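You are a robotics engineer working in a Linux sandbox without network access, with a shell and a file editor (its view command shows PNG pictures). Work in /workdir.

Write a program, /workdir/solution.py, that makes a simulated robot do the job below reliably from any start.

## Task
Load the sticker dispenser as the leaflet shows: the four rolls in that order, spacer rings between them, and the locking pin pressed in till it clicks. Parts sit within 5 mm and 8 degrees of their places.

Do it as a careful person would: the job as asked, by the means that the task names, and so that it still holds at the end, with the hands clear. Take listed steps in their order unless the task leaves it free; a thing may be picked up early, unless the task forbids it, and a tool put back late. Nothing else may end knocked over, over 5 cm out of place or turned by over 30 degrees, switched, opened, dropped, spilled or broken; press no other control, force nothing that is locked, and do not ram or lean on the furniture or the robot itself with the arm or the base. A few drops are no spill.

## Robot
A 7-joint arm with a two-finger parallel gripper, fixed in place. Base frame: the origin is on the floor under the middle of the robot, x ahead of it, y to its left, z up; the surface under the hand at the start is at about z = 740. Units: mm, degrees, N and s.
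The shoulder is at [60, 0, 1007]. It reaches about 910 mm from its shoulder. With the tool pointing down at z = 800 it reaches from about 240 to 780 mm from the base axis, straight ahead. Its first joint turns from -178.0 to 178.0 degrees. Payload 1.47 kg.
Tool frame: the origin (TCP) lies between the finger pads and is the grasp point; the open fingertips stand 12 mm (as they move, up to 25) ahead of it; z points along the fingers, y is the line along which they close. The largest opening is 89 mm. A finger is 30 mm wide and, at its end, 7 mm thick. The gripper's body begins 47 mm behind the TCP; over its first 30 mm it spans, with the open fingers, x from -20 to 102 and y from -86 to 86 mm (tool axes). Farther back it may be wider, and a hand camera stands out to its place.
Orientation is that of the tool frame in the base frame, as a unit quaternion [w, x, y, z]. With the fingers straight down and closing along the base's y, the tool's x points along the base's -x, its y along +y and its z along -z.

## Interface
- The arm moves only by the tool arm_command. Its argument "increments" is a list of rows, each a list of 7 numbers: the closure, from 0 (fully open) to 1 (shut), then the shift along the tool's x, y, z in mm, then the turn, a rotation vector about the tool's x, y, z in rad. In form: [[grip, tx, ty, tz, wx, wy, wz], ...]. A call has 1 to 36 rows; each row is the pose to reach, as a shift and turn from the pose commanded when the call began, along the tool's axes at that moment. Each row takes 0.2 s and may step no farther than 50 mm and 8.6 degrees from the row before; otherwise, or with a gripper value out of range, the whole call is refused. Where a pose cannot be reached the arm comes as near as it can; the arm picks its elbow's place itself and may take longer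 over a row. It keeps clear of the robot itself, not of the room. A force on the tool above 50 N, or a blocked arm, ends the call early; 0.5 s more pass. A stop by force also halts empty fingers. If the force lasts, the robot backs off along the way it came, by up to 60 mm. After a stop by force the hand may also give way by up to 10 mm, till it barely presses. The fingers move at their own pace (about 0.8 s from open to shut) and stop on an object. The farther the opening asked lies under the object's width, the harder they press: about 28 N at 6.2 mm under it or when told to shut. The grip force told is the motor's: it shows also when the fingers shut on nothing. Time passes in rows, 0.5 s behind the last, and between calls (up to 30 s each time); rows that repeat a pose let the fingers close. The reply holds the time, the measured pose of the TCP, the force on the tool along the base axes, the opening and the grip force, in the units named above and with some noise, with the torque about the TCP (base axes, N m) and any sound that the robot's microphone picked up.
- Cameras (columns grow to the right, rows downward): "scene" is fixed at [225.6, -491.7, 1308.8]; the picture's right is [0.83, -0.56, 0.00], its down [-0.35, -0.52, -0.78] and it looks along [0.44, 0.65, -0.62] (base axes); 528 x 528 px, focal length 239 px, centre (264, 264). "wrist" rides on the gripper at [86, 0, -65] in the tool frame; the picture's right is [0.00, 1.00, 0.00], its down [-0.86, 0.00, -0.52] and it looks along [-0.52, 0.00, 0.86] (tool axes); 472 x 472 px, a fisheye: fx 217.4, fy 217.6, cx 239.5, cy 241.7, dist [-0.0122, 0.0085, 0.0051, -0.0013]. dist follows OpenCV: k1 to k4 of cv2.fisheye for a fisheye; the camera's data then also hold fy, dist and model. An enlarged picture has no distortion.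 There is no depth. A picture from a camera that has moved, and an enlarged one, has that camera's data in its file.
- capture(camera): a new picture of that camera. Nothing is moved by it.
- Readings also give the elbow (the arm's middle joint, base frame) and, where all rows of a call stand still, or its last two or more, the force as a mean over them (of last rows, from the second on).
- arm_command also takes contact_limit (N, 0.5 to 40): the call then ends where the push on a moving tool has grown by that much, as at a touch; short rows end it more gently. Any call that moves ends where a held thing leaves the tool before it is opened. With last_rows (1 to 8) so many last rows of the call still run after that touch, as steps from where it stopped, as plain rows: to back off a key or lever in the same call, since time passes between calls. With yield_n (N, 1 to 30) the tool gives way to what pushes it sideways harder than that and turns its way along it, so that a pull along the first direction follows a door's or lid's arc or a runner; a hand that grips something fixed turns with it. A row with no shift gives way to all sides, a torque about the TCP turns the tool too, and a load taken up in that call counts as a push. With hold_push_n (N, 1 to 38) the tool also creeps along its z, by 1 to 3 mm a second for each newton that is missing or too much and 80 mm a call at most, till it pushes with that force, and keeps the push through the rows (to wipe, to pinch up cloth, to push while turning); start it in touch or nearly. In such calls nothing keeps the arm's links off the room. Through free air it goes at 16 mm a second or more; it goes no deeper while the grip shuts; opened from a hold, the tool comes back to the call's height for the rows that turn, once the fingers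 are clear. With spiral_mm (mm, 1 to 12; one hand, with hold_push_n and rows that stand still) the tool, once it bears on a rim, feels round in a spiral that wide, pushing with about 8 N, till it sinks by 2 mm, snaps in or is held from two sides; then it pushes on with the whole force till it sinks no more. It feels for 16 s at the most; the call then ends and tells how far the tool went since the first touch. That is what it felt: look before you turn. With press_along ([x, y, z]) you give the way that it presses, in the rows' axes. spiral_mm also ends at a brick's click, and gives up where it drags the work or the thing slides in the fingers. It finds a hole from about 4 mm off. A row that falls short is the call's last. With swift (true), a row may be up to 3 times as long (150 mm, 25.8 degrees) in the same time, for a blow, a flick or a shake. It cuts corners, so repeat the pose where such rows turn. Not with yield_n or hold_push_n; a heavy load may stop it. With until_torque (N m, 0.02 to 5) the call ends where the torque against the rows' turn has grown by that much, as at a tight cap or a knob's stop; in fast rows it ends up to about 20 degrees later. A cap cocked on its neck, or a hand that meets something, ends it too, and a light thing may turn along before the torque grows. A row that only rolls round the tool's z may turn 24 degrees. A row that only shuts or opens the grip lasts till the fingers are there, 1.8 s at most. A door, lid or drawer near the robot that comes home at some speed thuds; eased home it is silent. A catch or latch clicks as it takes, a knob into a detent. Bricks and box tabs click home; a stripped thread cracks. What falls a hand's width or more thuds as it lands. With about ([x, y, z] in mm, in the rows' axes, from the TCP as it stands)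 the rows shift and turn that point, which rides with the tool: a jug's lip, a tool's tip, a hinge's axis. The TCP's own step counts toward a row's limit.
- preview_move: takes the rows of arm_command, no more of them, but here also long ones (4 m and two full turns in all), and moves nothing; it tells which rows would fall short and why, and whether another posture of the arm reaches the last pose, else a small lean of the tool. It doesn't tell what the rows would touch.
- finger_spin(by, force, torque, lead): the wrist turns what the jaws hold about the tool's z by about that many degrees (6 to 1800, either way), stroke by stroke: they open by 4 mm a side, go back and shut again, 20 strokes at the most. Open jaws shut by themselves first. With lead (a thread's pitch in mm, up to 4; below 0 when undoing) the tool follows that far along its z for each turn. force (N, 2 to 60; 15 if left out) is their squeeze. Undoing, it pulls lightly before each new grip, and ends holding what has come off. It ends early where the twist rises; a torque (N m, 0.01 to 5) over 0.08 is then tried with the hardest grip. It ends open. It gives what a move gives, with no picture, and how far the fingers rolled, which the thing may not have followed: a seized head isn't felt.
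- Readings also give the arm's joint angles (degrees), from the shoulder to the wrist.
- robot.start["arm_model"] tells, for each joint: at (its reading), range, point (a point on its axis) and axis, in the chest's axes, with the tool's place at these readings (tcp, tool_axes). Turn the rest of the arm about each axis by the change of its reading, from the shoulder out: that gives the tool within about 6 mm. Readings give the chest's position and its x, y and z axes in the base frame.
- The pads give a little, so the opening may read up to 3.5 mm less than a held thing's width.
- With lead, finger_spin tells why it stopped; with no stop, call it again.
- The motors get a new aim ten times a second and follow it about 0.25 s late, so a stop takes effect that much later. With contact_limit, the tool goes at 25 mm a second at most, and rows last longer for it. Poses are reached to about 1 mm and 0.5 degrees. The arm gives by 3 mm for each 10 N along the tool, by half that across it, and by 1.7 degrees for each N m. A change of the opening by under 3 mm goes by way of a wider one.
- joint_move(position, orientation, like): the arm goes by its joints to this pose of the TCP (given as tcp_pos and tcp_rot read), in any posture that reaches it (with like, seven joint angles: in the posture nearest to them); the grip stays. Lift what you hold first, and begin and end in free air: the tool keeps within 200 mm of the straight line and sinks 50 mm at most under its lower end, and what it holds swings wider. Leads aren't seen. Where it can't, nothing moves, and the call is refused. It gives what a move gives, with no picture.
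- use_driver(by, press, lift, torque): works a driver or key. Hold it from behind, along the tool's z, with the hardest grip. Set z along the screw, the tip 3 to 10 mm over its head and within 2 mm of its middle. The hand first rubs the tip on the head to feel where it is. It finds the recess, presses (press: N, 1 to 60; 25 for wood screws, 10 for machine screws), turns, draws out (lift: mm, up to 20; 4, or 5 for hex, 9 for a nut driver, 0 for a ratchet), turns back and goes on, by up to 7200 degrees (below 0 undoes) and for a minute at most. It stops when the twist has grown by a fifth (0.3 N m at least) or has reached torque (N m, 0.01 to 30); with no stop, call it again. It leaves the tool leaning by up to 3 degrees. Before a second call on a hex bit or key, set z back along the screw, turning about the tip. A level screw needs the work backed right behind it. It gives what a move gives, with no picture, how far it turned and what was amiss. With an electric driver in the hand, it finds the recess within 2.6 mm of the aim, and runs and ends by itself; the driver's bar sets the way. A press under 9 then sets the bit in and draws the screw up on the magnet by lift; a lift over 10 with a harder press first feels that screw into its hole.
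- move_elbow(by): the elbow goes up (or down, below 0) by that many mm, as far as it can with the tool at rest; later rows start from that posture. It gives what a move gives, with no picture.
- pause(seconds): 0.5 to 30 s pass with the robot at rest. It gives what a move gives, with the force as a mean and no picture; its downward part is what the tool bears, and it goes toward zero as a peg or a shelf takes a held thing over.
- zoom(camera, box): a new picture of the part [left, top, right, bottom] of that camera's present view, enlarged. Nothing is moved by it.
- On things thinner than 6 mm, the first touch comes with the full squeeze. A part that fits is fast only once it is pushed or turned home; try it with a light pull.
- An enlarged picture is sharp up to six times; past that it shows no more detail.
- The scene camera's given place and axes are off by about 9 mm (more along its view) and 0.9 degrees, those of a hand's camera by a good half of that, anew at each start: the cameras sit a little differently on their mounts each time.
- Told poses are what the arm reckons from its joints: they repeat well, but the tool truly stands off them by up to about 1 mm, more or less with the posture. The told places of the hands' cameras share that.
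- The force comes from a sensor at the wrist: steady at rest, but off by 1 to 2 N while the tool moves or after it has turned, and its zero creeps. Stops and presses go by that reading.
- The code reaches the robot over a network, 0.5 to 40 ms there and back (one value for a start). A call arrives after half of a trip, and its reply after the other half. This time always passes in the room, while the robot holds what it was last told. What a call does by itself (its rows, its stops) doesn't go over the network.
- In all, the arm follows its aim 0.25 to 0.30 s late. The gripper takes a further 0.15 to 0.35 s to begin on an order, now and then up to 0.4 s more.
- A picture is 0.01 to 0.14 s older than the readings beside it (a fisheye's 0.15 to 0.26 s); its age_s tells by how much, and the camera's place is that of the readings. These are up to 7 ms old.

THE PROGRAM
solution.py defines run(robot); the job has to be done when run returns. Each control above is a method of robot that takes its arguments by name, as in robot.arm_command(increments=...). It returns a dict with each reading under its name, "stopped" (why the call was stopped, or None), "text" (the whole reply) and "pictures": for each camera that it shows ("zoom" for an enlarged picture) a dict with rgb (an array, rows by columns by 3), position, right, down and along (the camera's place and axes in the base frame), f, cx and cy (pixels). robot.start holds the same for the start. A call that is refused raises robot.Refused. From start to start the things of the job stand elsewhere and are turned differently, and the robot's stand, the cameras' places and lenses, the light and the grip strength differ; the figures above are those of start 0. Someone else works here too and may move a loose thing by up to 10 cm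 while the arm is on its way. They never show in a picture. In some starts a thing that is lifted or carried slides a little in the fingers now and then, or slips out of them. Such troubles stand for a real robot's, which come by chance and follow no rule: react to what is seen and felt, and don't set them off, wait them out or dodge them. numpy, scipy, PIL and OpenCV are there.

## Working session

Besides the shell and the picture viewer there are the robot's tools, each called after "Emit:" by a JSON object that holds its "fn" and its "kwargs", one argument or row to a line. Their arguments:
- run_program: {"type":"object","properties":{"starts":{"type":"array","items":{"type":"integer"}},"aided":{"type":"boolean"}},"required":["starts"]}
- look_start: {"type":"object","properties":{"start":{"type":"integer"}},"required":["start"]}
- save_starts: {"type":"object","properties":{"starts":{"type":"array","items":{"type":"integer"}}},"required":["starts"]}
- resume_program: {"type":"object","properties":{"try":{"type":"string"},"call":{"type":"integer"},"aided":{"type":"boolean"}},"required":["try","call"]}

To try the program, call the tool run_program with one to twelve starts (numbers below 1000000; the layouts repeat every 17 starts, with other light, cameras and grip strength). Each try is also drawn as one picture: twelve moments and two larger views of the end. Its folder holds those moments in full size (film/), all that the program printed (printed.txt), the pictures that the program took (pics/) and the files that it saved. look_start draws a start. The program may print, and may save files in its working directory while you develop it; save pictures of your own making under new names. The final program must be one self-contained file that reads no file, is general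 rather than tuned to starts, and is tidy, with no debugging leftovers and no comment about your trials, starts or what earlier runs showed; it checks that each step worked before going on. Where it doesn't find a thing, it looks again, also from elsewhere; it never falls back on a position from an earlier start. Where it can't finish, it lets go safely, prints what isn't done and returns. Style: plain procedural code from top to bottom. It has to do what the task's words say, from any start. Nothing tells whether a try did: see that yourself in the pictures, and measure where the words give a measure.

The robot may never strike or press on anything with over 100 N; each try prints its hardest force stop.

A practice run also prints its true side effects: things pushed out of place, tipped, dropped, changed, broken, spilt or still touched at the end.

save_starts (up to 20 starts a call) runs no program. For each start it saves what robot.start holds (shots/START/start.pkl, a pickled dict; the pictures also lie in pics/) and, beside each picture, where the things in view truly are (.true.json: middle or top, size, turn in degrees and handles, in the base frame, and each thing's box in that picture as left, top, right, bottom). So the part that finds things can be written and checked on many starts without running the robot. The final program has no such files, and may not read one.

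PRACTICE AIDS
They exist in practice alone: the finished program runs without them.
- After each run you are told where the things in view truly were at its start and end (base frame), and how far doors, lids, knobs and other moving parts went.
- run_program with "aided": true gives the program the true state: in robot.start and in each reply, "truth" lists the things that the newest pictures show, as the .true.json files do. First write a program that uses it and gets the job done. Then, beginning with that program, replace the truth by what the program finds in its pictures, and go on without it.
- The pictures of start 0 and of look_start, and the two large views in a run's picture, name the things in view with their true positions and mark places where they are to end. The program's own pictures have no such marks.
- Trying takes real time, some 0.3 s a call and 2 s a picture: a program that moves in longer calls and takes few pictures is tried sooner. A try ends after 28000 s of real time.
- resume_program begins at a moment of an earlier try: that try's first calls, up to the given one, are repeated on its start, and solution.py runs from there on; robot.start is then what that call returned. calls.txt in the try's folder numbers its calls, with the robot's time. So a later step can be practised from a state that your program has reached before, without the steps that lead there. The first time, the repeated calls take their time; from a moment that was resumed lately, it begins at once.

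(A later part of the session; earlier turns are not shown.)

```bash
cd /workdir && cat src/p3_search.py src/p4_motion.py
```

```text
# ---------------------------------------------------------------- searching the table

def solids_of(*names):
    """The solids of those things whose places are known, as they stand in the room."""
    return [solid for name in names if name in world["places"]
            for solid in placed(shape_of(name)["faces"], world["places"][name])]


def others_than(*names):
    return {name: pose for name, pose in world["places"].items() if name not in names}


def plan(views, colour, height, others=()):
    """A colour's mask as a map of the places at a height over the table, each from its nearest views.

    What is seen against one of the other things, or is hidden by it, is left out.
    """
    points = GRID + Z * (world["table"] + height)
    total, weights = 0, 1e-6
    for view in views:
        pixels, eye = project(view, points), camera_of(view)[:3, 3]
        seen = in_picture(view, pixels) & (np.linalg.norm(points - eye, axis=-1) < 900)
        feet = eye + (points[seen] - eye) * (eye[2] - world["table"]) / (eye[2] - points[0, 0, 2])
        seen[seen] = ~hidden(feet, eye, view["hand"] + list(others), -4)
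        weight = seen * (400 / np.linalg.norm(points - eye, axis=-1)) ** 8
        total, weights = total + weight * sample(layer(view, colour), pixels), weights + weight
    return (total / weights).astype(np.float32)


def map_table(views):
    """Mark the table top on the map: the hull of the largest patch of its colour, fading toward the rim."""
    patch = cv2.morphologyEx((plan(views, "table", 0) > 0.5).astype(np.uint8), cv2.MORPH_OPEN, np.ones((5, 5)))
    border = max(cv2.findContours(patch, cv2.RETR_EXTERNAL, cv2.CHAIN_APPROX_SIMPLE)[0], key=cv2.contourArea)
    top = cv2.fillConvexPoly(np.zeros_like(patch), cv2.convexHull(border), 1)
    world["table top"] = (cv2.distanceTransform(top, cv2.DIST_L2, 3) * GRID_STEP / 40 - 0.75).clip(0, 1)


def peaks(chart, size, count):
    """The places of the map's highest bumps of about that size."""
    chart, places = cv2.GaussianBlur(chart, (0, 0), size / 2 / GRID_STEP), []
    while len(places) < count and chart.max() > 0.08:
        places.append(GRID[np.unravel_index(chart.argmax(), chart.shape)] + Z * world["table"])
        chart[np.linalg.norm(GRID[..., :2] - places[-1][:2], axis=-1) < 1.5 * size] = 0
    return places


def nearest_views(views, place, count):
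    showing = [view for view in views if in_picture(view, project(view, place))]
    return sorted(showing or views, key=lambda view: -pixels_per_mm(view, place))[:count]


def settle_upright(name, guesses, views, span, others=()):
    """Close in on a thing that stands on the table, from rough guesses; give its support and pose."""
    shape = SHAPES[name]
    rough = sweep(shape, guesses, [span * X, span * Y], span / 5, views, others)
    turned = [pose @ frame(turn(Z * angle)) for _, pose in rough for angle in (-6, -3, 0, 3, 6)]
    fine = sweep(shape, turned, [span / 4 * X, span / 4 * Y], 3, views, others)
    return best_fit(shape, [pose for _, pose in fine], views, (8, 5, 3, 2), (10, 10, 3, 0, 0, 5), others)


def search_leaflet(views):
    """The leaflet is the large white thing that stands on the table and faces the robot."""
    fits = []
    for seed in peaks(plan(views, "white", 20) * world["table top"], 100, 2):
        guesses = [frame(turn(Z * (bearing(seed) - 90 + angle)), seed) for angle in range(-50, 51, 10)]
        near = nearest_views(views, seed, 2)
        rough = sweep(SHAPES["leaflet"], guesses, [210 * X, 210 * Y], 18, near)
        pose = settle_upright("leaflet", [pose for _, pose in rough], near, 40)[1]
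        slid = sweep(SHAPES["leaflet"], [pose], [300 * pose[:3, 0]], 4, near)[0][1]
        fits.append(settle_upright("leaflet", [slid], near, 20))
    return max(fits, key=lambda fit: fit[0], default=(0, None))


def search_dispenser(views):
    others, fits = solids_of("leaflet"), []
    for seed in peaks(plan(views, "grey", 25, others) * world["table top"], 80, 2):
        guesses = [frame(turn(Z * angle), seed) for angle in range(0, 360, 15)]
        fits.append(settle_upright("dispenser", guesses, nearest_views(views, seed, 2), 45, others))
    return max(fits, key=lambda fit: fit[0], default=(0, None))


def disc_guesses(kind, place):
    """The ways a disc can rest at a place: on its rim, turned any way, or on a face."""
    shape, foot = SHAPES[kind], np.array([place[0], place[1], world["table"] + 6])
    standing = [along(heading(angle), foot + Z * shape["radius"]) for angle in range(0, 180, 12)]
    return standing + [along(Z, foot + Z * shape["half"])]


def fit_disc(kind, place, span, views, others):
    """Find a disc within a span round a place; give its support and pose."""
    shape = SHAPES[kind]
    rough = sweep(shape, disc_guesses(kind, place), [span * X, span * Y], 3.5, views, others, 4)
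    return best_fit(shape, [pose for _, pose in rough], views, (5, 4, 3, 2, 1.5, 1), (5, 5, 5, 6, 6, 6), others)


def search_discs(kind, views):
    """The likely poses of discs of a kind that are not yet on the rod, the likeliest first."""
    shape, others = SHAPES[kind], solids_of("leaflet", "dispenser", *world["loaded"])
    tall = solids_of("leaflet", *world["loaded"]) + solids_of("dispenser")[1:]
    chart = plan(views, shape["colours"][0], 40, tall) * world["table top"]
    found = []
    for seed in peaks(chart, 24, 7 if kind == "ring" else 2):
        near = nearest_views(views, seed, 2)
        pose = fit_disc(kind, seed, 20, near, others)[1]
        score = rate(shape, pose, np.zeros((1, 3)), near, 3, others)[0]
        if all(distance(pose, other) > 15 for _, other in found):
            found.append((score, pose))
    return sorted(found, key=lambda entry: -entry[0])


def turn_core_forward(pose, views, others):
    """Point a roll's x out of the face that shows its cardboard core; the other face is plain."""
    circle = lathe([(0, 1)], sides=24)
    evidence = 0.0
    for view, side in product(views, (-1, 1)):
        eye = camera_of(view)[:3, 3]
        facing = side * pose[:3, 0] @ unit(eye - apply(pose, side * 12.5 * X))
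        core, rest = (apply(pose, side * 12.5 * X + radius * circle) for radius in (14.7, 20))
        seen = in_picture(view, project(view, core)) & ~hidden(core, eye, view["hand"] + others)
        if facing > 0.15 and seen.sum() > 5:
            inner, outer = (np.array(tints(sample(view["image"], project(view, ring[seen])))) for ring in (core, rest))
            evidence += side * facing * (np.median(np.linalg.norm((inner - outer)[:2], axis=0)) - 0.1)
            #D dbg('core', side, facing, np.median(np.linalg.norm((inner - outer)[:2], axis=0)))
    return pose if evidence >= 0 else pose @ frame(turn(Z * 180))


def search_cradle(views):
    """The rolls' cradle, whose block holds the pin or stands close to it."""
    others, fits = solids_of(*others_than("cradle", "pin")), []
    for seed in peaks(plan(views, "wood", 10) * world["table top"], 90, 2):
        guesses = [frame(turn(Z * angle), seed) for angle in range(0, 360, 12)]
        fits.append(settle_upright("cradle", guesses, nearest_views(views, seed, 2), 50, others))
    return max(fits, key=lambda fit: fit[0], default=(0, None))


def search_pin(views):
    """The places of small black spots on the table, the clearest first."""
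    others = solids_of("leaflet", "dispenser")
    chart = np.maximum.reduce([plan(views, "black", height, others) for height in (12, 35, 58)])
    return peaks(2 * chart * world["table top"], 20, 5)


def fit_pin(place, span, views, others):
    """Find the pin within a span round a place, first its head and then its direction."""
    ticks = np.arange(-span, span + 1, 2.0)
    points = box(place[0] + ticks, place[1] + ticks, [0]) + np.outer(world["table"] + np.arange(8, 70, 2), Z)[:, None]
    votes = 0
    for view in views:
        scale = pixels_per_mm(view, place)
        spot = layer(view, "black", 4 * scale) - 0.7 * layer(view, "black", 16 * scale)
        votes = votes + sample(spot, project(view, points)) * in_picture(view, project(view, points))
    head, guesses = points[np.unravel_index(votes.argmax(), votes.shape)], []
    for slope in range(-24, 91, 8):
        for angle in np.linspace(0, 360, max(1, round(45 * np.cos(np.radians(slope)))), endpoint=False):
            axis = turn(Z * angle) @ turn(Y * slope) @ X
            if head[2] + PIN_TIP * axis[2] > world["table"] - 6 and (slope > 60) == (head[2] > world["table"] + 44):
                guesses.append(along(axis, head))
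    rough = sweep(SHAPES["pin"], guesses, [2 * X, 2 * Y], 2, views, others, 5)
    return best_fit(SHAPES["pin"], [pose for _, pose in rough], views, (4, 3, 2, 1.5, 1, 0.7), (3, 3, 3, 5, 5, 5), others)


def read_order(leaflet, view):
    """The rolls' colours in the leaflet's view from above, from the upright on, and how clear they are."""
    shares = {}
    for slot, colour in product(range(4), ROLLS):
        patch = [(74.5 + 21.7 * slot + x) * X + v * SHEET_UP for x, v in product((-3, 0, 3), range(38, 59, 4))]
        shares[slot, colour] = sample(layer(view, colour), project(view, apply(leaflet, patch))).mean()
    order = max(permutations(ROLLS), key=lambda order: sum(shares[entry] for entry in enumerate(order)))
    return order, min(shares[entry] for entry in enumerate(order))


# ---------------------------------------------------------------- moving

def note(reply):
    """Keep the readings of a reply, and the commanded pose in step with them."""
    w, x, y, z = reply["tcp_rot"]
    arm["tool"] = frame(Rotation.from_quat([x, y, z, w]).as_matrix(), reply["tcp_pos"])
    arm.update(opening=reply["grip_width"], force=np.array(reply["wrist_force"]), joints=reply["joint angles"])
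    arm["clicked"] = arm.get("clicked") or "snap" in str(reply.get("heard"))
    arm.setdefault("aim", arm["tool"])
    return reply


def between(a, b, share):
    return frame(turn(share * turn_of(b[:3, :3] @ a[:3, :3].T)) @ a[:3, :3], a[:3, 3] + share * (b - a)[:3, 3])


def apart(a, b):
    """How far two poses are apart; a degree counts as 2 mm."""
    return max(distance(a, b), 2 * np.linalg.norm(turn_of(a[:3, :3].T @ b[:3, :3])))


def line(start, goal, step):
    count = max(1, int(np.ceil(max(distance(start, goal) / step, apart(start, goal) / max(step, 15)))))
    return [between(start, goal, (k + 1) / count) for k in range(count)]


def send(poses, opening=None, **options):
    """Run through the poses; give the reason if the arm stopped on its way."""
    if opening is not None:
        arm["grip"] = float(np.clip(1 - opening / FULL_OPENING, 0, 1))
    for first in range(0, len(poses), 36):
        start, chunk = arm["aim"], poses[first:first + 36]
        steps = [inverse(start) @ pose for pose in chunk]
        rows = [[arm["grip"], *step[:3, 3].tolist(), *np.radians(turn_of(step[:3, :3])).tolist()] for step in steps]
        reply = note(arm["robot"].arm_command(increments=rows, **options))
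        arm["aim"] = chunk[-1]
        if reply["stopped"] or apart(arm["aim"], arm["tool"]) > 4 and first + 36 >= len(poses):
            way = [pose for a, b in zip([start] + chunk, chunk) for pose in line(a, b, 0.25)]
            nearest = min(way, key=lambda pose: distance(pose, arm["tool"]))
            arm["aim"] = nearest if apart(nearest, arm["tool"]) < 2 else arm["tool"]
            return reply["stopped"] or "out of reach"
    return None


def rest(poses):
    """Run through the poses in free air and come to rest."""
    stopped = send(poses + poses[-1:] * 2)
    arm["aim"] = between(arm["aim"], arm["tool"], 0.3)
    if stopped:
        raise Trouble(f"a move ended early ({stopped})")


def move(goal, step=20):
    rest(line(arm["aim"], goal, step))


def feel(goal, limit, step=5.0):
    """Go straight to the goal, but end at a touch; tell whether the goal was reached."""
    return not send(line(arm["aim"], goal, step), contact_limit=limit)


def set_opening(opening):
    send([arm["aim"]], opening)


def posture(pose):
    """With the elbow up: the wrist's distance from the shoulder, and the angles of the last two joints."""
    ahead = pose[:3, 2]
    flange = forearm = pose[:3, 3] - WRIST_LENGTH * ahead - SHOULDER
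    for _ in range(4):
        offset = unit(forearm - (forearm @ ahead) * ahead)
        wrist = flange - WRIST_OFFSET * offset
        stretch = np.linalg.norm(wrist)
        corner = (FOREARM ** 2 + stretch ** 2 - UPPER_ARM ** 2) / (2 * FOREARM * stretch)
        forearm = turn(unit(np.cross(Z, wrist)) * (np.degrees(np.arccos(min(corner, 1))) + FOREARM_BEND)) @ wrist
    bend = angle_between(forearm, ahead) * np.sign(np.cross(forearm, ahead) @ np.cross(Z, wrist))
    return stretch, bend, np.degrees(np.arctan2(-offset @ pose[:3, 1], offset @ pose[:3, 0]))


def reachable(pose):
    stretch, bend, roll = posture(pose)
    return 240 < stretch < UPPER_ARM + FOREARM - 14 and 10 < bend < 165 and abs(roll) < 163


def clearance(pose, opening, places=None, held=None):
    """About how near the hand, with what it holds, comes to the table and the known things."""
    movers = [(hand_shape(round(opening)), pose)] + ([(shape_of(held[0]), pose @ held[1])] if held else [])
    gaps = [apply(at, shape["edges"][:, 0])[:, 2].min() - world["table"] for shape, at in movers]
    for name, place in (world["places"] if places is None else places).items():
        if distance(pose, place) < 150 + 2 * np.abs(shape_of(name)["edges"][:, 0]).max():
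            gaps += [gap(shape, at, shape_of(name), place) for shape, at in movers]
    return min(gaps)


def polar(pose):
    """A pose as azimuth, radius and height about the first joint, the tool's spin, and its lean."""
    out = pose[:3, 3] - SHOULDER
    local = turn(-Z * bearing(out)) @ pose[:3, :3]
    lean, roll = turn_onto(-Z, local[:, 2]), posture(pose)[2]
    spin = wrap(bearing(lean.T @ local[:, 0]) + roll) - roll
    return np.array([bearing(out), np.hypot(out[0], out[1]), pose[2, 3], spin, *turn_of(lean)])


def from_polar(azimuth, radius, height, spin, *lean):
    """Without spin and lean the fingers point down, with the camera on the side away from the robot."""
    rotation = turn(Z * azimuth) @ turn(lean) @ turn(Z * spin) @ turn(X * 180)
    return frame(rotation, SHOULDER * [1, 1, 0] + radius * heading(azimuth) + height * Z)


def travel(goal):
    """Swing to a pose above the work, drawing in and rising on the way where something stands too near."""
    first, last, ways = polar(arm["aim"]), polar(goal), []
    for inward, upward in (0, 0), (25, 15), (60, 30), (120, 50), (200, 80):
        dense = [from_polar(*(first + (last - first) * s + np.sin(np.pi * s) ** 0.6
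                              * np.array([0, -inward, upward, 0, 0, 0, 0]))) for s in np.linspace(0, 1, 300)]
        way = [arm["aim"]]
        for pose, following in zip(dense, dense[1:]):
            if distance(way[-1], following) > 30 or apart(frame(way[-1][:3, :3]), frame(following[:3, :3])) > 16:
                way += line(way[-1], pose, 30) if distance(way[-1], pose) > 30 else [pose]
        way.append(goal)
        gaps = [clearance(pose, arm["opening"], held=arm["held"]) for pose in way]
        short = max(0, max(posture(pose)[0] for pose in way) - (UPPER_ARM + FOREARM - 8))
        ways.append((min(gaps) - min(25, gaps[0], gaps[-1]) - short, way[1:]))
        if ways[-1][0] > -2:
            break
    rest(max(ways, key=lambda entry: entry[0])[1])
    if abs(arm["joints"][2]) > 20:
        note(arm["robot"].move_elbow(by=200))


def look_from(eye, spin=0, pitch=0):
    """Bring the camera to the eye's place, or as near to it as reach and room allow."""
    azimuth, radius = bearing(eye - SHOULDER), np.linalg.norm((eye - SHOULDER)[:2])
    for inward, tilt in product(range(0, 400, 20), sorted((0, 12, 24, 36), key=lambda tilt: abs(tilt - pitch))):
        pose = from_polar(azimuth, max(radius, 380) - inward, eye[2], spin, 0, 0, 0) @ frame(turn(Y * tilt))
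        pose = shifted(pose, -pose[:3, :3] @ world["mount"][:3, 3])
        pose[2, 3] = max(pose[2, 3], world["table"] + CARRY_HEIGHT)
        if reachable(pose) and clearance(pose, arm["opening"], held=arm["held"]) > 15:
            return travel(pose)
    raise Trouble("there is no place to look from")


def snapshot():
    return make_view(arm["robot"].capture(camera="wrist")["pictures"]["wrist"], arm["opening"])


def close_up(point, radius):
    """An enlarged picture of what lies within the radius round the point."""
    lens = world["lens"] | {"tool": arm["tool"]}
    limits = np.array(lens["image"].shape[1::-1])
    half = np.clip(lens["f"] * np.arctan(radius * pixels_per_mm(lens, point) / lens["f"]), 40, limits.min() / 2 - 1)
    middle = np.clip(project(lens, point), half, limits - half)
    corners = [int(value) for value in (*(middle - half), *(middle + half))]
    return make_view(arm["robot"].zoom(camera="wrist", box=corners)["pictures"]["zoom"], arm["opening"])
```

```bash
cd /workdir && cat src/p5_job.py
```

```text
# ---------------------------------------------------------------- getting to know the table

def begin(robot):
    arm.clear()
    world.clear()
    arm.update(robot=robot, grip=0.0, held=None)
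    note(robot.start)
    picture = robot.start["pictures"]["wrist"]
    mount = inverse(arm["tool"]) @ camera_pose(picture)
    world.update({"told mount": mount, "mount": mount, "table": 740.0, "places": {}, "loaded": {}})
    world["lens"] = make_view(picture, arm["opening"])


def unfold(pose):
    """Go to a pose by the joints, so that the elbow is up and the wrist untwisted."""
    x, y, z, w = Rotation.from_matrix(pose[:3, :3]).as_quat().tolist()
    note(arm["robot"].joint_move(position=pose[:3, 3].tolist(), orientation=[w, x, y, z],
                                 like=[float(polar(pose)[0]), -15, 0, 110, 0, 45, 0]))
    arm["aim"] = pose if apart(pose, arm["tool"]) < 2 else arm["tool"]


def survey_pose(azimuth, attempt=0):
    return from_polar(azimuth, 460 + 50 * (attempt % 2), world["table"] + 320, 0, 0, -22, 0)


def survey(attempt=0):
    """Pictures of the whole table; each further attempt looks from other places."""
    azimuths = np.arange(-80, 50, 30) + (0, 15, -15)[attempt % 3]
    views = []
    for azimuth in azimuths[::1 if polar(arm["aim"])[0] < azimuths.mean() else -1]:
        travel(survey_pose(azimuth, attempt))
        views.append(snapshot())
    if "table colour" not in world:
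        learn_table_colour(np.vstack([view["image"] for view in views]))
    map_table(views)
    return views


def set_dispenser(pose):
    """Note where the dispenser stands; what is on its rod goes with it."""
    world["places"]["dispenser"] = pose
    for name, x in world["loaded"].items():
        world["places"][name] = on_rod(x)


def on_rod(x):
    return world["places"]["dispenser"] @ frame(place=(x, 0, ROD_HEIGHT))


def calibrate():
    """Look at the dispenser from several sides to learn how the camera really sits on the hand."""
    pose, views, told = world["places"]["dispenser"], [], world["mount"]
    middle = pose[:3, 3] + 40 * Z
    for spin, pitch in (100, 0), (0, 0), (0, 36), (-70, 24), (-100, 0):
        look_from(middle + 260 * turn(Z * (bearing(middle - SHOULDER) + spin)) @ turn(Y * (31 - pitch)) @ Z, spin, pitch)
        views.append(close_up(middle, 155))
    pose = refine(SHAPES["dispenser"], shifted(pose, Z * (world["table"] - pose[2, 3])), views,
                  (25, 18, 12, 8, 5, 3, 2, 1.5, 1, 1), (10, 10, 0.3, 0, 0, 3), calibrate=True)
    shares = [support(SHAPES["dispenser"], pose, [view]) for view in views]
    #D dbg('calibrated', np.array(shares), (inverse(told) @ world["mount"])[:3, 3], pose[:3, 3], bearing(pose[:, 0]))
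    if min(shares) < 0.5:
        world["mount"] = told
        raise Trouble("the looks at the dispenser do not agree")
    set_dispenser(pose)


def read_leaflet(views):
    """The parts in the order in which they go on the rod."""
    for side in 0, -90, 90:
        leaflet = world["places"]["leaflet"]
        panel = apply(leaflet, 126 * X + 47 * SHEET_UP)
        look_from(panel + leaflet[:3, :3] @ [side, -150, 250], 0, 36)
        views = views + [snapshot()]
        leaflet = refine(SHAPES["leaflet"], leaflet, nearest_views(views, panel, 3), (12, 8, 5, 3, 2),
                         (10, 10, 3, 0, 0, 3), solids_of("dispenser"))
        world["places"]["leaflet"] = leaflet
        order, clearness = read_order(leaflet, close_up(panel, 90))
        #D dbg('order', order, float(clearness))
        if clearness > 0.5:
            return [order[0], "ring 1", order[1], "ring 2", order[2], "ring 3", order[3]]
    raise Trouble("the leaflet cannot be read")


def get_bearings():
    """Find the leaflet, the dispenser and the parts; give the parts' order."""
    for attempt in range(4):
        try:
            world["places"].clear()
            views = survey(attempt)
            for name, search in ("leaflet", search_leaflet), ("dispenser", search_dispenser):
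                share, pose = search(views)
                #D dbg(name, share, pose if pose is None else pose[:3, 3])
                if share < 0.3:
                    raise Trouble(f"the {name} is not in sight")
                world["places"][name] = pose
            calibrate()
            order = read_leaflet(views)
            place_discs(order, views)
            return order
        except Trouble as trouble:
            print("Looking again:", trouble)
    raise Trouble("the dispenser and its leaflet were not found")


def place_discs(names, views):
    """Note the likeliest places of the discs that are not yet on the rod."""
    names = [name for name in names if name not in world["loaded"]]
    for kind in {name.split()[0] for name in names}:
        found = [pose for score, pose in search_discs(kind, views)
                 if score > 0.2 and all(distance(pose, wrong) > 15 for wrong in world.get(("not", kind), ()))]
        for name in [name for name in names if name.split()[0] == kind]:
            world["places"].pop(name, None)
            if found:
                world["places"][name] = found.pop(0)
                #D dbg(name, world["places"][name][:3, 3])


def held_solids():
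    return placed(shape_of(arm["held"][0])["faces"], arm["tool"] @ arm["held"][1]) if arm["held"] else []


def check_dispenser(views):
    """Refit the dispenser where it was last seen; tell whether it is still about there."""
    shape, pose = SHAPES["dispenser"], world["places"]["dispenser"]
    others = solids_of("leaflet", *world["loaded"]) + held_solids()
    guesses = [pose, sweep(shape, [pose], [8 * pose[:3, 0], 5 * pose[:3, 1]], 1.5, views, others)[0][1]]
    share, fit = best_fit(shape, guesses, views, (4, 3, 2, 1.5, 1), (4, 4, 0.5, 0, 0, 2), others)
    #D dbg('dispenser', share, (inverse(pose) @ fit)[:3, 3], wrap(bearing(fit[:, 0]) - bearing(pose[:, 0])))
    if share > 0.45:
        set_dispenser(fit)
    return share > 0.45


def find_dispenser():
    """Search for the dispenser after it has been moved."""
    for attempt in range(3):
        share, pose = search_dispenser(survey(attempt))
        if share > 0.3:
            set_dispenser(pose)
            look_from(pose[:3, 3] + 300 * Z, 0, 24)
            if check_dispenser([close_up(pose[:3, 3] + 40 * Z, 155)]):
                return
    raise Trouble("the dispenser is not to be found")


# ---------------------------------------------------------------- rolls and rings

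def raised(pose, height=CARRY_HEIGHT):
    """The pose drawn back along the tool, up to a height over the table."""
    return shifted(pose, pose[:3, 2] * max(world["table"] + height - pose[2, 3], 0) / min(pose[2, 2], -0.6))


def look_at_disc(name):
    """Look at both faces of a disc where it was last seen; give its pose if it is there."""
    kind, pose, views = name.split()[0], world["places"][name], []
    others = solids_of(*others_than(name))
    for _ in range(2):
        axis = heading(bearing(pose[:, 0]))
        for side in sorted((-1, 1), key=lambda side: side * axis @ (pose - arm["aim"])[:3, 3]):
            look_from(pose[:3, 3] + 215 * Z + side * 105 * axis)
            views.append(close_up(pose[:3, 3], 62))
        share, pose = fit_disc(kind, pose[:3, 3], 18, views[-2:], others)
        score = rate(SHAPES[kind], pose, np.zeros((1, 3)), views[-2:], 3, others)[0]
        #D dbg('look', name, share, score, pose[:3, 3], pose[:3, 0])
        if share < 0.35 or score < 0.3:
            return None
        if abs(pose[:3, 0] @ axis) > 0.8 or abs(pose[2, 0]) > 0.5:
            break
    pose = along(pose[:3, 0], pose[:3, 3])
    return pose if kind == "ring" else turn_core_forward(pose, views[-2:], others)


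def find_disc(name, order):
    for attempt in range(5):
        pose = look_at_disc(name) if name in world["places"] else None
        if pose is not None:
            world["places"][name] = pose
            return
        if name in world["places"]:
            world.setdefault(("not", name.split()[0]), []).append(world["places"][name])
        place_discs(order, survey(attempt))
    raise Trouble(f"the part '{name}' is not to be found")


def rod_pose(grip, x, roll):
    """The tool's pose with a disc at x on the rod; grip is the tool's pose as the disc sees it."""
    return on_rod(x) @ frame(turn(X * roll)) @ grip


def plan_threading(name, grip, x):
    """The least roll about the rod at which the hand can put the disc on, and how far it can push it."""
    entry, opening = ROD_TIP + shape_of(name)["half"] + 12, 2 * shape_of(name)["radius"] + 16
    fixed = {key: world["places"][key] for key in ("leaflet", "dispenser")}
    for roll in 0, 8, -8, 16, -16, 24, -24, 32, -32:
        ends = [rod_pose(grip, at, roll) for at in (entry, x)]
        way = ends + [raised(pose, CARRY_HEIGHT + 20) for pose in ends]
        if all(map(reachable, way)) and all(clearance(pose, opening, {"leaflet": fixed["leaflet"]}) > 10 for pose in way):
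            for stop in np.arange(x, x + 12, 1.5):
                if clearance(rod_pose(grip, stop, roll), opening, fixed) > 1.5:
                    return roll, stop
    return None


def plan_grip(name, x):
    """The plainest grip across the disc that serves both where it stands and on the rod.

    The disc's leading face stands clear of the fingers, so that it can be pushed up to its neighbour.
    """
    shape, pose = shape_of(name), world["places"][name]
    opening, floor = 2 * shape["radius"] + 18, pose[2, 3] - shape["radius"]
    choices = product((0, 180) if name.startswith("ring") else (0,), (180, 0), (0, 6, -6, 12, 18, 24, 30),
                      (0, 6, -6, 12, -12, 18, -18), (5, 10))
    threadings, plans = {}, []
    for flip, side, pitch, roll, rise in sorted(choices, key=lambda c: 1.2 * abs(c[2]) + abs(c[3]) + c[4] - c[1] / 20):
        grip = frame(turn(Z * side) @ turn(X * 180) @ turn(Y * pitch), X * (16.5 - shape["half"])) @ frame(place=-rise * Z)
        turned = frame(turn(Z * flip) @ turn(X * roll))
        grasp = pose @ turned @ grip
        if not (reachable(grasp) and reachable(raised(grasp))):
            continue
        if (side, pitch, rise) not in threadings:
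            threadings[side, pitch, rise] = plan_threading(name, grip, x)
        lowest = apply(grasp, hand_shape(round(opening))["edges"][:, 0])[:, 2].min()
        if (threadings[side, pitch, rise] and lowest > floor + 1.5 and clearance(grasp, opening, others_than(name)) > 3
                and clearance(raised(grasp), opening, others_than(name)) > 10):
            #D dbg('grip', flip, side, pitch, roll, rise, threadings[side, pitch, rise])
            return turned, grip, opening
    raise Trouble(f"there is no way to grip the part '{name}'")


def refit_disc(name, pose, view, span, others):
    """Refit a disc near a pose from one picture; the pose keeps its turn about the disc's axis."""
    shape = shape_of(name)
    guesses = [pose, sweep(shape, [pose], [span * pose[:3, 0], span * pose[:3, 1]], 2, [view], others)[0][1]]
    share, fit = best_fit(shape, guesses, [view], (3, 2, 1.5, 1), (4, 4, 0.6, 1, 1, 3), others)
    #D dbg('refit', name, share, (inverse(pose) @ fit)[:3, 3], angle_between(pose[:3, 0], fit[:3, 0]))
    if share < 0.4:
        raise Trouble(f"the part '{name}' is not where it was")
    return frame(turn_onto(pose[:3, 0], fit[:3, 0]) @ pose[:3, :3], fit[:3, 3])


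def pick_disc(name, x):
    turned, grip, opening = plan_grip(name, x)
    pose, others = world["places"][name] @ turned, solids_of(*others_than(name))
    travel(raised(pose @ grip))
    set_opening(opening)
    move(pose @ grip @ frame(place=-62 * Z), 30)
    pose = refit_disc(name, pose, close_up(pose[:3, 3], 48), 8, others)
    move(pose @ grip @ frame(place=-52 * Z))
    if not feel(pose @ grip, 5):
        raise Trouble(f"the fingers met something on their way to the part '{name}'")
    seen = refit_disc(name, pose, close_up(pose[:3, 3], 45), 6, others)
    if distance(seen, pose) > 2:
        pose = seen
        feel(pose @ grip, 5, 2)
    set_opening(0)
    if not -6 < arm["opening"] - 2 * shape_of(name)["radius"] < 2:
        raise Trouble(f"the fingers did not close on the part '{name}'")
    arm["held"] = name, inverse(grip)
    del world["places"][name]
    clear = shifted(arm["aim"], 12 * Z)
    rest(line(arm["aim"], clear, 6) + line(clear, raised(clear), 20))


def check_held_disc(others=()):
    """See how the disc sits in the fingers now."""
    name, pose = arm["held"][0], arm["tool"] @ arm["held"][1]
    shape, view, (sideways, closing, ahead) = shape_of(name), close_up(pose[:3, 3], 48), arm["tool"][:3, :3].T
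    tilted = [frame(turn(closing * angle) @ pose[:3, :3], pose[:3, 3]) for angle in range(-24, 25, 8)]
    guesses = [pose] + [guess for _, guess in sweep(shape, tilted, [12 * sideways, 14 * ahead], 2, [view], others)]
    share, fit = best_fit(shape, guesses, [view], (3, 2, 1.5, 1, 1), (3, 3, 3, 4, 4, 4), others)
    #D dbg('held', name, share, (inverse(pose) @ fit)[:3, 3], angle_between(pose[:3, 0], fit[:3, 0]))
    if share < 0.45:
        raise Trouble(f"the part '{name}' is not seen in the fingers")
    arm["held"] = name, inverse(arm["tool"]) @ frame(turn_onto(pose[:3, 0], fit[:3, 0]) @ pose[:3, :3], fit[:3, 3])


def slide_on(grip, roll, entry, stop):
    """Push the disc along the rod till it is home, giving way where it binds; tell whether it got there."""
    free, aside = arm["force"], np.zeros(3)
    for _ in range(8):
        at = (inverse(on_rod(0)) @ arm["aim"] @ inverse(grip))[0, 3]
        marks = np.concatenate([np.arange(entry, entry - 24, -2.0), np.arange(entry - 24, stop + 4, -5.0),
                                np.arange(stop + 4, stop - 0.1, -1.0)])
        stopped = send([shifted(rod_pose(grip, x, roll), aside) for x in marks if x < at - 0.3 or x == marks[-1]],
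                       contact_limit=3.5)
        at = (inverse(on_rod(0)) @ arm["tool"] @ inverse(grip))[0, 3]
        push = on_rod(0)[:3, :3].T @ (arm["force"] - free)
        #D dbg('slide', at, stop, push, stopped)
        if at < stop + 3.5:
            return True
        if not holding():
            return False
        if push[0] > 2 and push[0] > 1.5 * np.linalg.norm(push[1:]):
            return at < stop + 8
        aside += on_rod(0)[:3, :3] @ np.clip(0.2 * push * [0, 1, 1], -0.8, 0.8)
    return False


def thread_disc(name, x):
    entry = ROD_TIP + shape_of(name)["half"] + 12
    for _ in range(3):
        grip = inverse(arm["held"][1])
        threading = plan_threading(name, grip, x)
        if threading is None:
            raise Trouble(f"the rod is out of reach with the part '{name}'")
        roll, stop = threading
        travel(raised(rod_pose(grip, entry, roll), CARRY_HEIGHT + 20))
        check_held_disc()
        above = close_up(apply(on_rod(25), -40 * Z), 125)
        if check_dispenser([above]):
            break
        find_dispenser()
    move(rod_pose(inverse(arm["held"][1]), entry, roll))
    check_held_disc(solids_of("dispenser"))
    beside = close_up(on_rod(30)[:3, 3], 90)
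    if not (check_dispenser([beside, above]) and support(SHAPES["dispenser"], world["places"]["dispenser"], [beside],
                                                         solids_of(*world["loaded"]) + held_solids()) > 0.25):
        raise Trouble("the dispenser is not where it was")
    grip = inverse(arm["held"][1])
    move(rod_pose(grip, entry, roll))
    if not slide_on(grip, roll, entry, stop - 0.5):
        if holding():
            feel(rod_pose(grip, entry, roll), 8)
        raise Trouble(f"the part '{name}' does not go on the rod")
    at = (inverse(on_rod(0)) @ arm["tool"] @ inverse(grip))[0, 3]
    set_opening(2 * shape_of(name)["radius"] + 16)
    arm["held"] = None
    world["loaded"][name] = at
    set_dispenser(world["places"]["dispenser"])
    move(raised(arm["aim"]))


def holding():
    return arm["held"] is not None and arm["opening"] > 4


def recover():
    """After a mishap: open the fingers if they are empty, and rise clear of the work."""
    if not holding():
        set_opening(max(arm["opening"] + 16, 30))
        arm["held"] = None
    send(line(arm["aim"], raised(arm["aim"]), 15))


def seen_on_rod(name, view):
    """Where on the rod the picture shows the disc, if it does."""
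    shape, others = shape_of(name), solids_of(*others_than(name))
    pose = on_rod(world["loaded"][name])
    score, pose = sweep(shape, [pose], [10 * pose[:3, 0]], 1.5, [view], others)[0]
    pose = refine(shape, pose, [view], (2, 1.5, 1), (2, 2, 0.5, 1, 1, 1), others)
    place = (inverse(on_rod(0)) @ pose)[:3, 3]
    #D dbg('on rod', name, score, support(shape, pose, [view], others), place)
    return place[0] if support(shape, pose, [view], others) > 0.3 and np.linalg.norm(place[1:]) < 5 else None


def load_disc(name, x, order):
    for _ in range(6):
        try:
            if not holding():
                find_disc(name, order)
                pick_disc(name, x)
            thread_disc(name, x)
            at = seen_on_rod(name, close_up(world["places"][name][:3, 3], 60))
            if at is not None:
                world["loaded"][name] = at
                return
            del world["loaded"][name], world["places"][name]
        except Trouble as trouble:
            print("Trying again:", trouble)
            recover()
    raise Trouble(f"the part '{name}' is not on the rod")


def places_on_rod(order):
    widths = np.array([12.0 if name.startswith("ring") else 25.0 for name in order])
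    return dict(zip(order, ROD_ROOT + np.cumsum(widths) - widths / 2))


def run(robot):
    begin(robot)
    try:
        unfold(survey_pose(-80 if polar(arm["aim"])[0] < -20 else 40))
        order = get_bearings()
        for name, x in places_on_rod(order).items():
            load_disc(name, x, order)
    except Trouble as trouble:
        print("Not done:", trouble)
```

```bash
cd /workdir && cat dev/off.py dev/refit.py dev/logtail.py dev/collect.py dev/build.sh; cat /tmp/a.py; ls runs; cat dev/trouble.py
```

```text
# offline helpers: load the sources and logs
import sys,pickle,time,numpy as np
sys.path.insert(0,'/workdir/dev')
from util import mont,pic
import os
for f in sorted(os.listdir('/workdir/src')):
    if f.startswith('p') and f.endswith('.py'): exec(compile(open('/workdir/src/'+f).read(),f,'exec'))
np.set_printoptions(precision=2,suppress=True,linewidth=170)
def tool_of(r):
    q=r['tcp_rot']; return frame(Rotation.from_quat([*q[1:],q[0]]).as_matrix(),r['tcp_pos'])
def load(run):
    L=pickle.load(open(f'/workdir/runs/{run}/log.pkl','rb')); s=L[0][1]; world.clear()
    world['told mount']=world['mount']=inverse(tool_of(s))@camera_pose(s['pictures']['wrist']); world['table']=740.; world['places']={}
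    V={}
    for t,r in L[1:]:
        if t=='scene' or 'last' not in r: continue
        v=make_view(pic(r),r['last']['grip_width']); v['truth']=r.get('truth'); v['rgb']=pic(r)['rgb']; V.setdefault(t,[]).append(v)
    learn_table_colour((V.get('survey') or list(V.values())[0])[0]['image'])
    return V
def true_pose(t):
    c=np.array(t['centre']); n=t['name']; R=turn(Z*t['yaw'])
    if 'dispenser' in n or 'cradle' in n: return frame(R,[c[0],c[1],740])
    if 'leaflet' in n: return frame(R,[c[0],c[1],740]-R[:,1]*92)
    if 'pin' in n:
        ax=-(R@turn(X*t['tilt']))[:,2]; return along(ax,c-21.5*ax)
    return frame(turn(Z*(t['yaw']+90)),c)
def kind(t):
    n=t['name']; return {'sticker dispenser':'dispenser','spacer ring':'ring','locking pin':'pin','roll cradle':'cradle','spacer cradle':None}.get(n,n.split()[0])
def things(v,k): return [true_pose(t) for t in v['truth'] if kind(t)==k]
def draw(v,*items,k=2):
    im=cv2.resize(v['rgb'],None,fx=k,fy=k,interpolation=cv2.INTER_CUBIC)
    for it in items:
        P=outline(SHAPES[it[0]],it[1],v,it[2] if len(it)>2 else ())[0]
        for q in project(v,P): cv2.circle(im,tuple(int(round(x)) for x in ((q+.5)*k-.5)*4),7,(255,0,255),-1,cv2.LINE_AA,2)
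    return im
RUNS=['009_start%d'%s for s in (1,2,3,7,9,10,11,15)]
import json,glob
def start_truth(run):
    n=int(run.split('start')[1])%17
    T=json.load(open(glob.glob(f'/workdir/shots/{n}/pics/*scene.true.json')[0]))
    T=T if isinstance(T,list) else T['things']
    return T
def err(p,t): 
    if p is None: return None
    d=inverse(t)@p; return np.r_[d[:3,3],turn_of(d[:3,:3])].round(1)
def tr(run,k): return [true_pose(t) for t in start_truth(run) if kind(t)==k]
from PIL import Image
def load2(run,mount=None):
    """views by tag (and by caller) of a run made with dev/build.sh log"""
    D=pickle.load(open(f'/workdir/runs/{run}/log2.pkl','rb')); world.clear()
    world.update({'told mount':D['told'],'mount':D['told'] if mount is None else mount,'table':740.,'places':{}})
    files=sorted((f for f in glob.glob(f'/workdir/runs/{run}/pics/*.png') if '/000_' not in f),key=lambda f:int(os.path.basename(f).split('_')[0]))
    V={}; world['log']=D['log']; T=list(D['start'].get('truth') or [])
    for e in D['log']:
        for k,p in e['pics'].items():
            if e['call'] not in('capture','zoom'): continue
            p=dict(p); p['rgb']=np.array(Image.open(files.pop(0)).convert('RGB'))
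            v=make_view(p,e['opening']); v.update(rgb=p['rgb'],truth=e.get('truth'),e=e,n=e['n']); V.setdefault(e['tag'] or e['stack'][1],[]).append(v); V.setdefault('all',[]).append(v)
    learn_table_colour(V['all'][0]['image'])
    return V
def tr2(V,k):
    out=[]
    for v in V['all']:
        for p in things(v,k):
            if all(distance(p,q)>5 for q in out): out.append(p)
    return out
RUNS2=['011_start1','011_start9']+['012_start%d'%s for s in (20,24,27,28,29,31,32,22,33,25)]
def dbg(*a): print(*[round(float(x),2) if isinstance(x,float) else x for x in a])
def derr(p,t):
    d=inverse(t)@p; a=d[:3,0]*np.sign(d[0,0]); return np.r_[d[:3,3],np.degrees(a[1:])].round(1)
exec(open('/workdir/dev/off.py').read())
from scipy.spatial import cKDTree
def refit(build,par,items,rounds=5,reach=(2,1.5,1,1,1),fixed=()):
    """items: [view,pose,mount,others]; each view has its own free pose"""
    keys=[k for k in par if k not in fixed]
    for it in range(rounds):
        sh=build(par); tree=cKDTree(np.c_[sh['edges'][:,0],3*abs(sh['edges'][:,1])]); D=[]
        for k in keys:
            s2=build(par|{k:par[k]+.05}); E2=s2['edges']; j=cKDTree(np.c_[E2[:,0],3*abs(E2[:,1])]).query(tree.data)[1]
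            d=E2[j,0]-sh['edges'][:,0]; d-=E2[j,1]*(d*E2[j,1]).sum(1)[:,None]; d/=.05; d[np.linalg.norm(d,axis=1)>2]=0; D.append(d)
        D=np.array(D); H=np.eye(len(keys))*1e-1; g=np.zeros(len(keys)); t3=cKDTree(sh['edges'][:,0]); res=[]
        for item in items:
            v,pose,world['mount'],oth,world['table colour']=item
            pose=item[1]=refine(sh,pose,[v],(reach[it],),(3,3,3,1,1,1),oth)
            P,A,C,_=outline(sh,pose,v,oth,2000); goal,N,st,off=find_edges(v,P,A,C,reach[it]); sc=pixels_per_mm(v,P.mean(0))
            idx=t3.query(apply(inverse(pose),P))[1]; px=project(v,P)
            dirs=[D[k][idx]@pose[:3,:3].T for k in range(len(keys))]+[np.broadcast_to(e,P.shape) for e in np.eye(3)]+[np.cross(e,P-pose[:3,3])/57 for e in np.eye(3)]
            J=np.column_stack([((project(v,P+.01*d)-px)*N).sum(1)/.01 for d in dirs])/sc; r=off/sc
            w=st/(1+(r/(.4*reach[it]))**2)**2; Hh=J.T@(J*w[:,None]); gg=J.T@(w*r); n=len(keys)
            B=Hh[:n,n:]@np.linalg.inv(Hh[n:,n:]+np.eye(6)*.01); H+=Hh[:n,:n]-B@Hh[n:,:n]; g+=gg[:n]-B@gg[n:]; res+=list(r[st>.5])
        st=np.linalg.solve(H,g); par={**par,**{k:par[k]+s for k,s in zip(keys,st)}}
        print('mad %.3f'%np.median(np.abs(res)),{k:round(float(v),2) for k,v in par.items()})
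    return par


# ---- dev logging
import pickle as _pk, sys as _sys, time as _time, traceback as _tb
_LOG=[]; _TXT=[]; _N=[0]; _TAG=['']; _TRUTH=[None]
def dbg(*a):
    _TXT.append('[%d] '%_N[0]+' '.join(np.array2string(x,precision=2,suppress_small=True) if isinstance(x,np.ndarray) else ('%.2f'%x if isinstance(x,float) else str(x)) for x in a))
class _Proxy:
    def __init__(s,r): s.r=r; s.start=r.start; s.Refused=r.Refused; _TRUTH[0]=r.start.get('truth')
    def __getattr__(s,n):
        def f(**kw):
            fr=_sys._getframe(1); names=[]
            while fr and len(names)<7 and fr.f_code.co_name!='run': names.append(fr.f_code.co_name); fr=fr.f_back
            rep=getattr(s.r,n)(**kw); _N[0]+=1
            if rep.get('truth'): _TRUTH[0]=rep['truth']
            e={k:v for k,v in rep.items() if k not in('pictures','text')}
            e.update(n=_N[0],call=n,stack=names,tag=_TAG[0],pics={k:{a:b for a,b in p.items() if a!='rgb'} for k,p in rep.get('pictures',{}).items()},opening=arm.get('opening'),mount=world.get('mount'),places=dict(world.get('places',{})),table=world.get('table'),held=arm.get('held'),kw=kw)
            _LOG.append(e)
            if 'tcp_pos' in rep: dbg(n,'<'.join(names[1:5]),len(kw.get('increments',[])),rep['tcp_pos'],'F',rep['wrist_force'],'w',rep['grip_width'],'J',[round(j) for j in rep['joint angles']],rep.get('heard') or '',(rep['stopped'] or '')[:90])
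            else: dbg(n,'<'.join(names[1:5]))
            return rep
        return f
_run=run
def run(robot):
    t0=_time.process_time()
    try: _run(_Proxy(robot))
    except Exception: _TXT.append(_tb.format_exc()); print(_tb.format_exc()[-600:])
    finally:
        _TXT.append('cpu %.1f'%(_time.process_time()-t0))
        _pk.dump({'log':_LOG,'told':world.get('told mount'),'table colour':world.get('table colour'),'start':{k:v for k,v in robot.start.items() if k!='pictures'}},open('log2.pkl','wb')); open('mylog.txt','w').write('\n'.join(_TXT)+'\n')


def run(robot):
    begin(robot); T=robot.start['truth']; world['table colour']=np.array([160.,150,110])
    def find(n): return [t for t in T if n in t['name']]
    unfold(-20); _TAG[0]='survey'; arm['robot'].pause(seconds=0.5); snapshot()
    for a in (-60,20): travel(survey_pose(a)); snapshot()
    T=_TRUTH[0]+T
    for e in _LOG: T=T+(e.get('truth') or [])
    d=find('dispenser')[0]; c=np.array(d['centre'])*[1,1,0]+Z*780
    _TAG[0]='cal'; az=bearing(c-SHOULDER)
    for spin,pitch in (0,30),(100,0),(0,0),(-100,0),(-70,30):
        look_from(c+250*(Z*np.cos(np.radians(31-pitch))+heading(az+spin)*np.sin(np.radians(31-pitch))),spin,pitch); close_up(c,150)
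    _TAG[0]='leaf'; look_from(c+Z*280-heading(az)*40,0,35); snapshot()
    seen=[]
    for t in find('ring')+find('sticker roll'):
        c=np.array(t['centre'])
        if any(np.linalg.norm(c-s)<10 for s in seen): continue
        seen.append(c)
        if len(seen) in (2,): continue
        _TAG[0]=t['name']
        if 'ring' in t['name']: o=[np.array(u['centre']) for u in find('ring')]
        else: o=[np.array(u['centre']) for u in find('sticker roll')]
        o=max(o,key=lambda u:np.linalg.norm(u-c)); ax=unit(o-c+1e-3)
        for s in (-1,1): look_from(c+Z*215+s*100*ax); close_up(c,55)
    _TAG[0]='pin'; c=np.array(find('pin')[0]['centre']); az=bearing(c-SHOULDER)
    for a in (0,120,-120): look_from(c+Z*215+110*heading(az+a)); close_up(c,70)
#!/bin/bash
# build.sh [log [extra.py]] : log keeps the '#D ' lines and appends the logger
cd /workdir
if [ "$1" = log ]; then (cat src/p*.py | sed -E 's/^(\s*)#D /\1/'; [ -n "$2" ] && cat $2; cat dev/logtail.py) > solution.py
else cat src/p*.py | grep -v '^\s*#D ' > solution.py; fi
python3 -c "import ast;ast.parse(open('solution.py').read())" && wc -l solution.py
exec(open('/workdir/dev/off.py').read())
M=pickle.load(open('/workdir/dev/mounts.pkl','rb')); F=pickle.load(open('/workdir/dev/discfits.pkl','rb')); ims=[]; lab=[]; rng=np.random.default_rng(0); P={}
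for run in RUNS2:
    V=load2(run,M[run][0]); world['places']={'dispenser':M[run][1],'leaflet':M[run][2]}|{k:p for r,k,p in F if r==run}; world['loaded']={}; S=V['survey']; map_table(S); t0=time.time()
    T=tr2(V,'pin')[-1]; s,c=search_cradle(S); C=tr2(V,'cradle'); W=V['pin']
    seeds=[int(np.linalg.norm((q-T[:3,3])[:2])) for q in search_pin(S)]
    c=refine(SHAPES['cradle'],c,W+nearest_views(S,c[:3,3],1),(6,4,3,2,1.5,1),(5,5,1,0,0,2),solids_of(*ROLLS)); world['places']['cradle']=c; t1=time.time()
    s2,p=fit_pin(T[:3,3]+rng.uniform(-15,15,3),40,W,solids_of('cradle','yellow')); P[run]=(c,p)
    print(run[4:],'cradle %.2f'%s,err(c,C[0]) if C else None,seeds,'pin %.2f'%s2,(p-T)[:3,3].round(1),round(angle_between(p[:3,0],T[:3,0]),1),'%.1f %.1f'%(t1-t0,time.time()-t1))
    ims+=[draw(W[0],('pin',p,solids_of('cradle','yellow')),('cradle',c,solids_of('yellow')))[120:824,120:824]]
mont(ims,'/tmp/m.png',4,400); pickle.dump(P,open('/workdir/dev/pinfits.pkl','wb'))
002_start1
003_start0
004_start1
004_start10
004_start11
004_start12
004_start14
004_start15
004_start18
004_start20
004_start24
004_start3
004_start7
004_start9
005_start0
006_start0
007_start0
008_start0
009_start1
009_start10
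009_start11
009_start15
009_start2
009_start3
009_start7
009_start9
010_start0
011_start1
011_start9
012_start20
012_start22
012_start24
012_start25
012_start27
012_start28
012_start29
012_start31
012_start32
012_start33
013_start34
import re,sys,ast,numpy as np
for s in (1,2,3,7,9,10,11,15):
    print('==',s); out=[]
    for l in open(f'runs/009_start{s}/mylog.txt'):
        if l.startswith('W '):
            m=re.match(r'W (\w+) ([\d.]+) (\[.*?\]) ([\d.]+) (\S+) (.*?) (\[\(.*|\[\])$',l.strip())
            tag,t,p,w,h,st,T=m.groups(); p=np.array(eval(p)); T=eval(T)
            if tag in('shut','lift','carry','lower','slid'):
                c=[x for x in T if x[0] not in('sticke','leafle','roll c') and not(x[0]=='spacer' and x[1][2]<750)]
                x=min(c,key=lambda x:np.linalg.norm(np.array(x[1])-p)); d=np.array(x[1])-p
                out.append('%s:%.0f/%.0f%s%s'%(tag[:2],np.hypot(*d[:2]),d[2],'' if abs(x[3]-90)<2 else '/t%d'%x[3],'' if h=='None' else h))
                if tag=='slid': out.append('|')
    print(' '.join(out))
```

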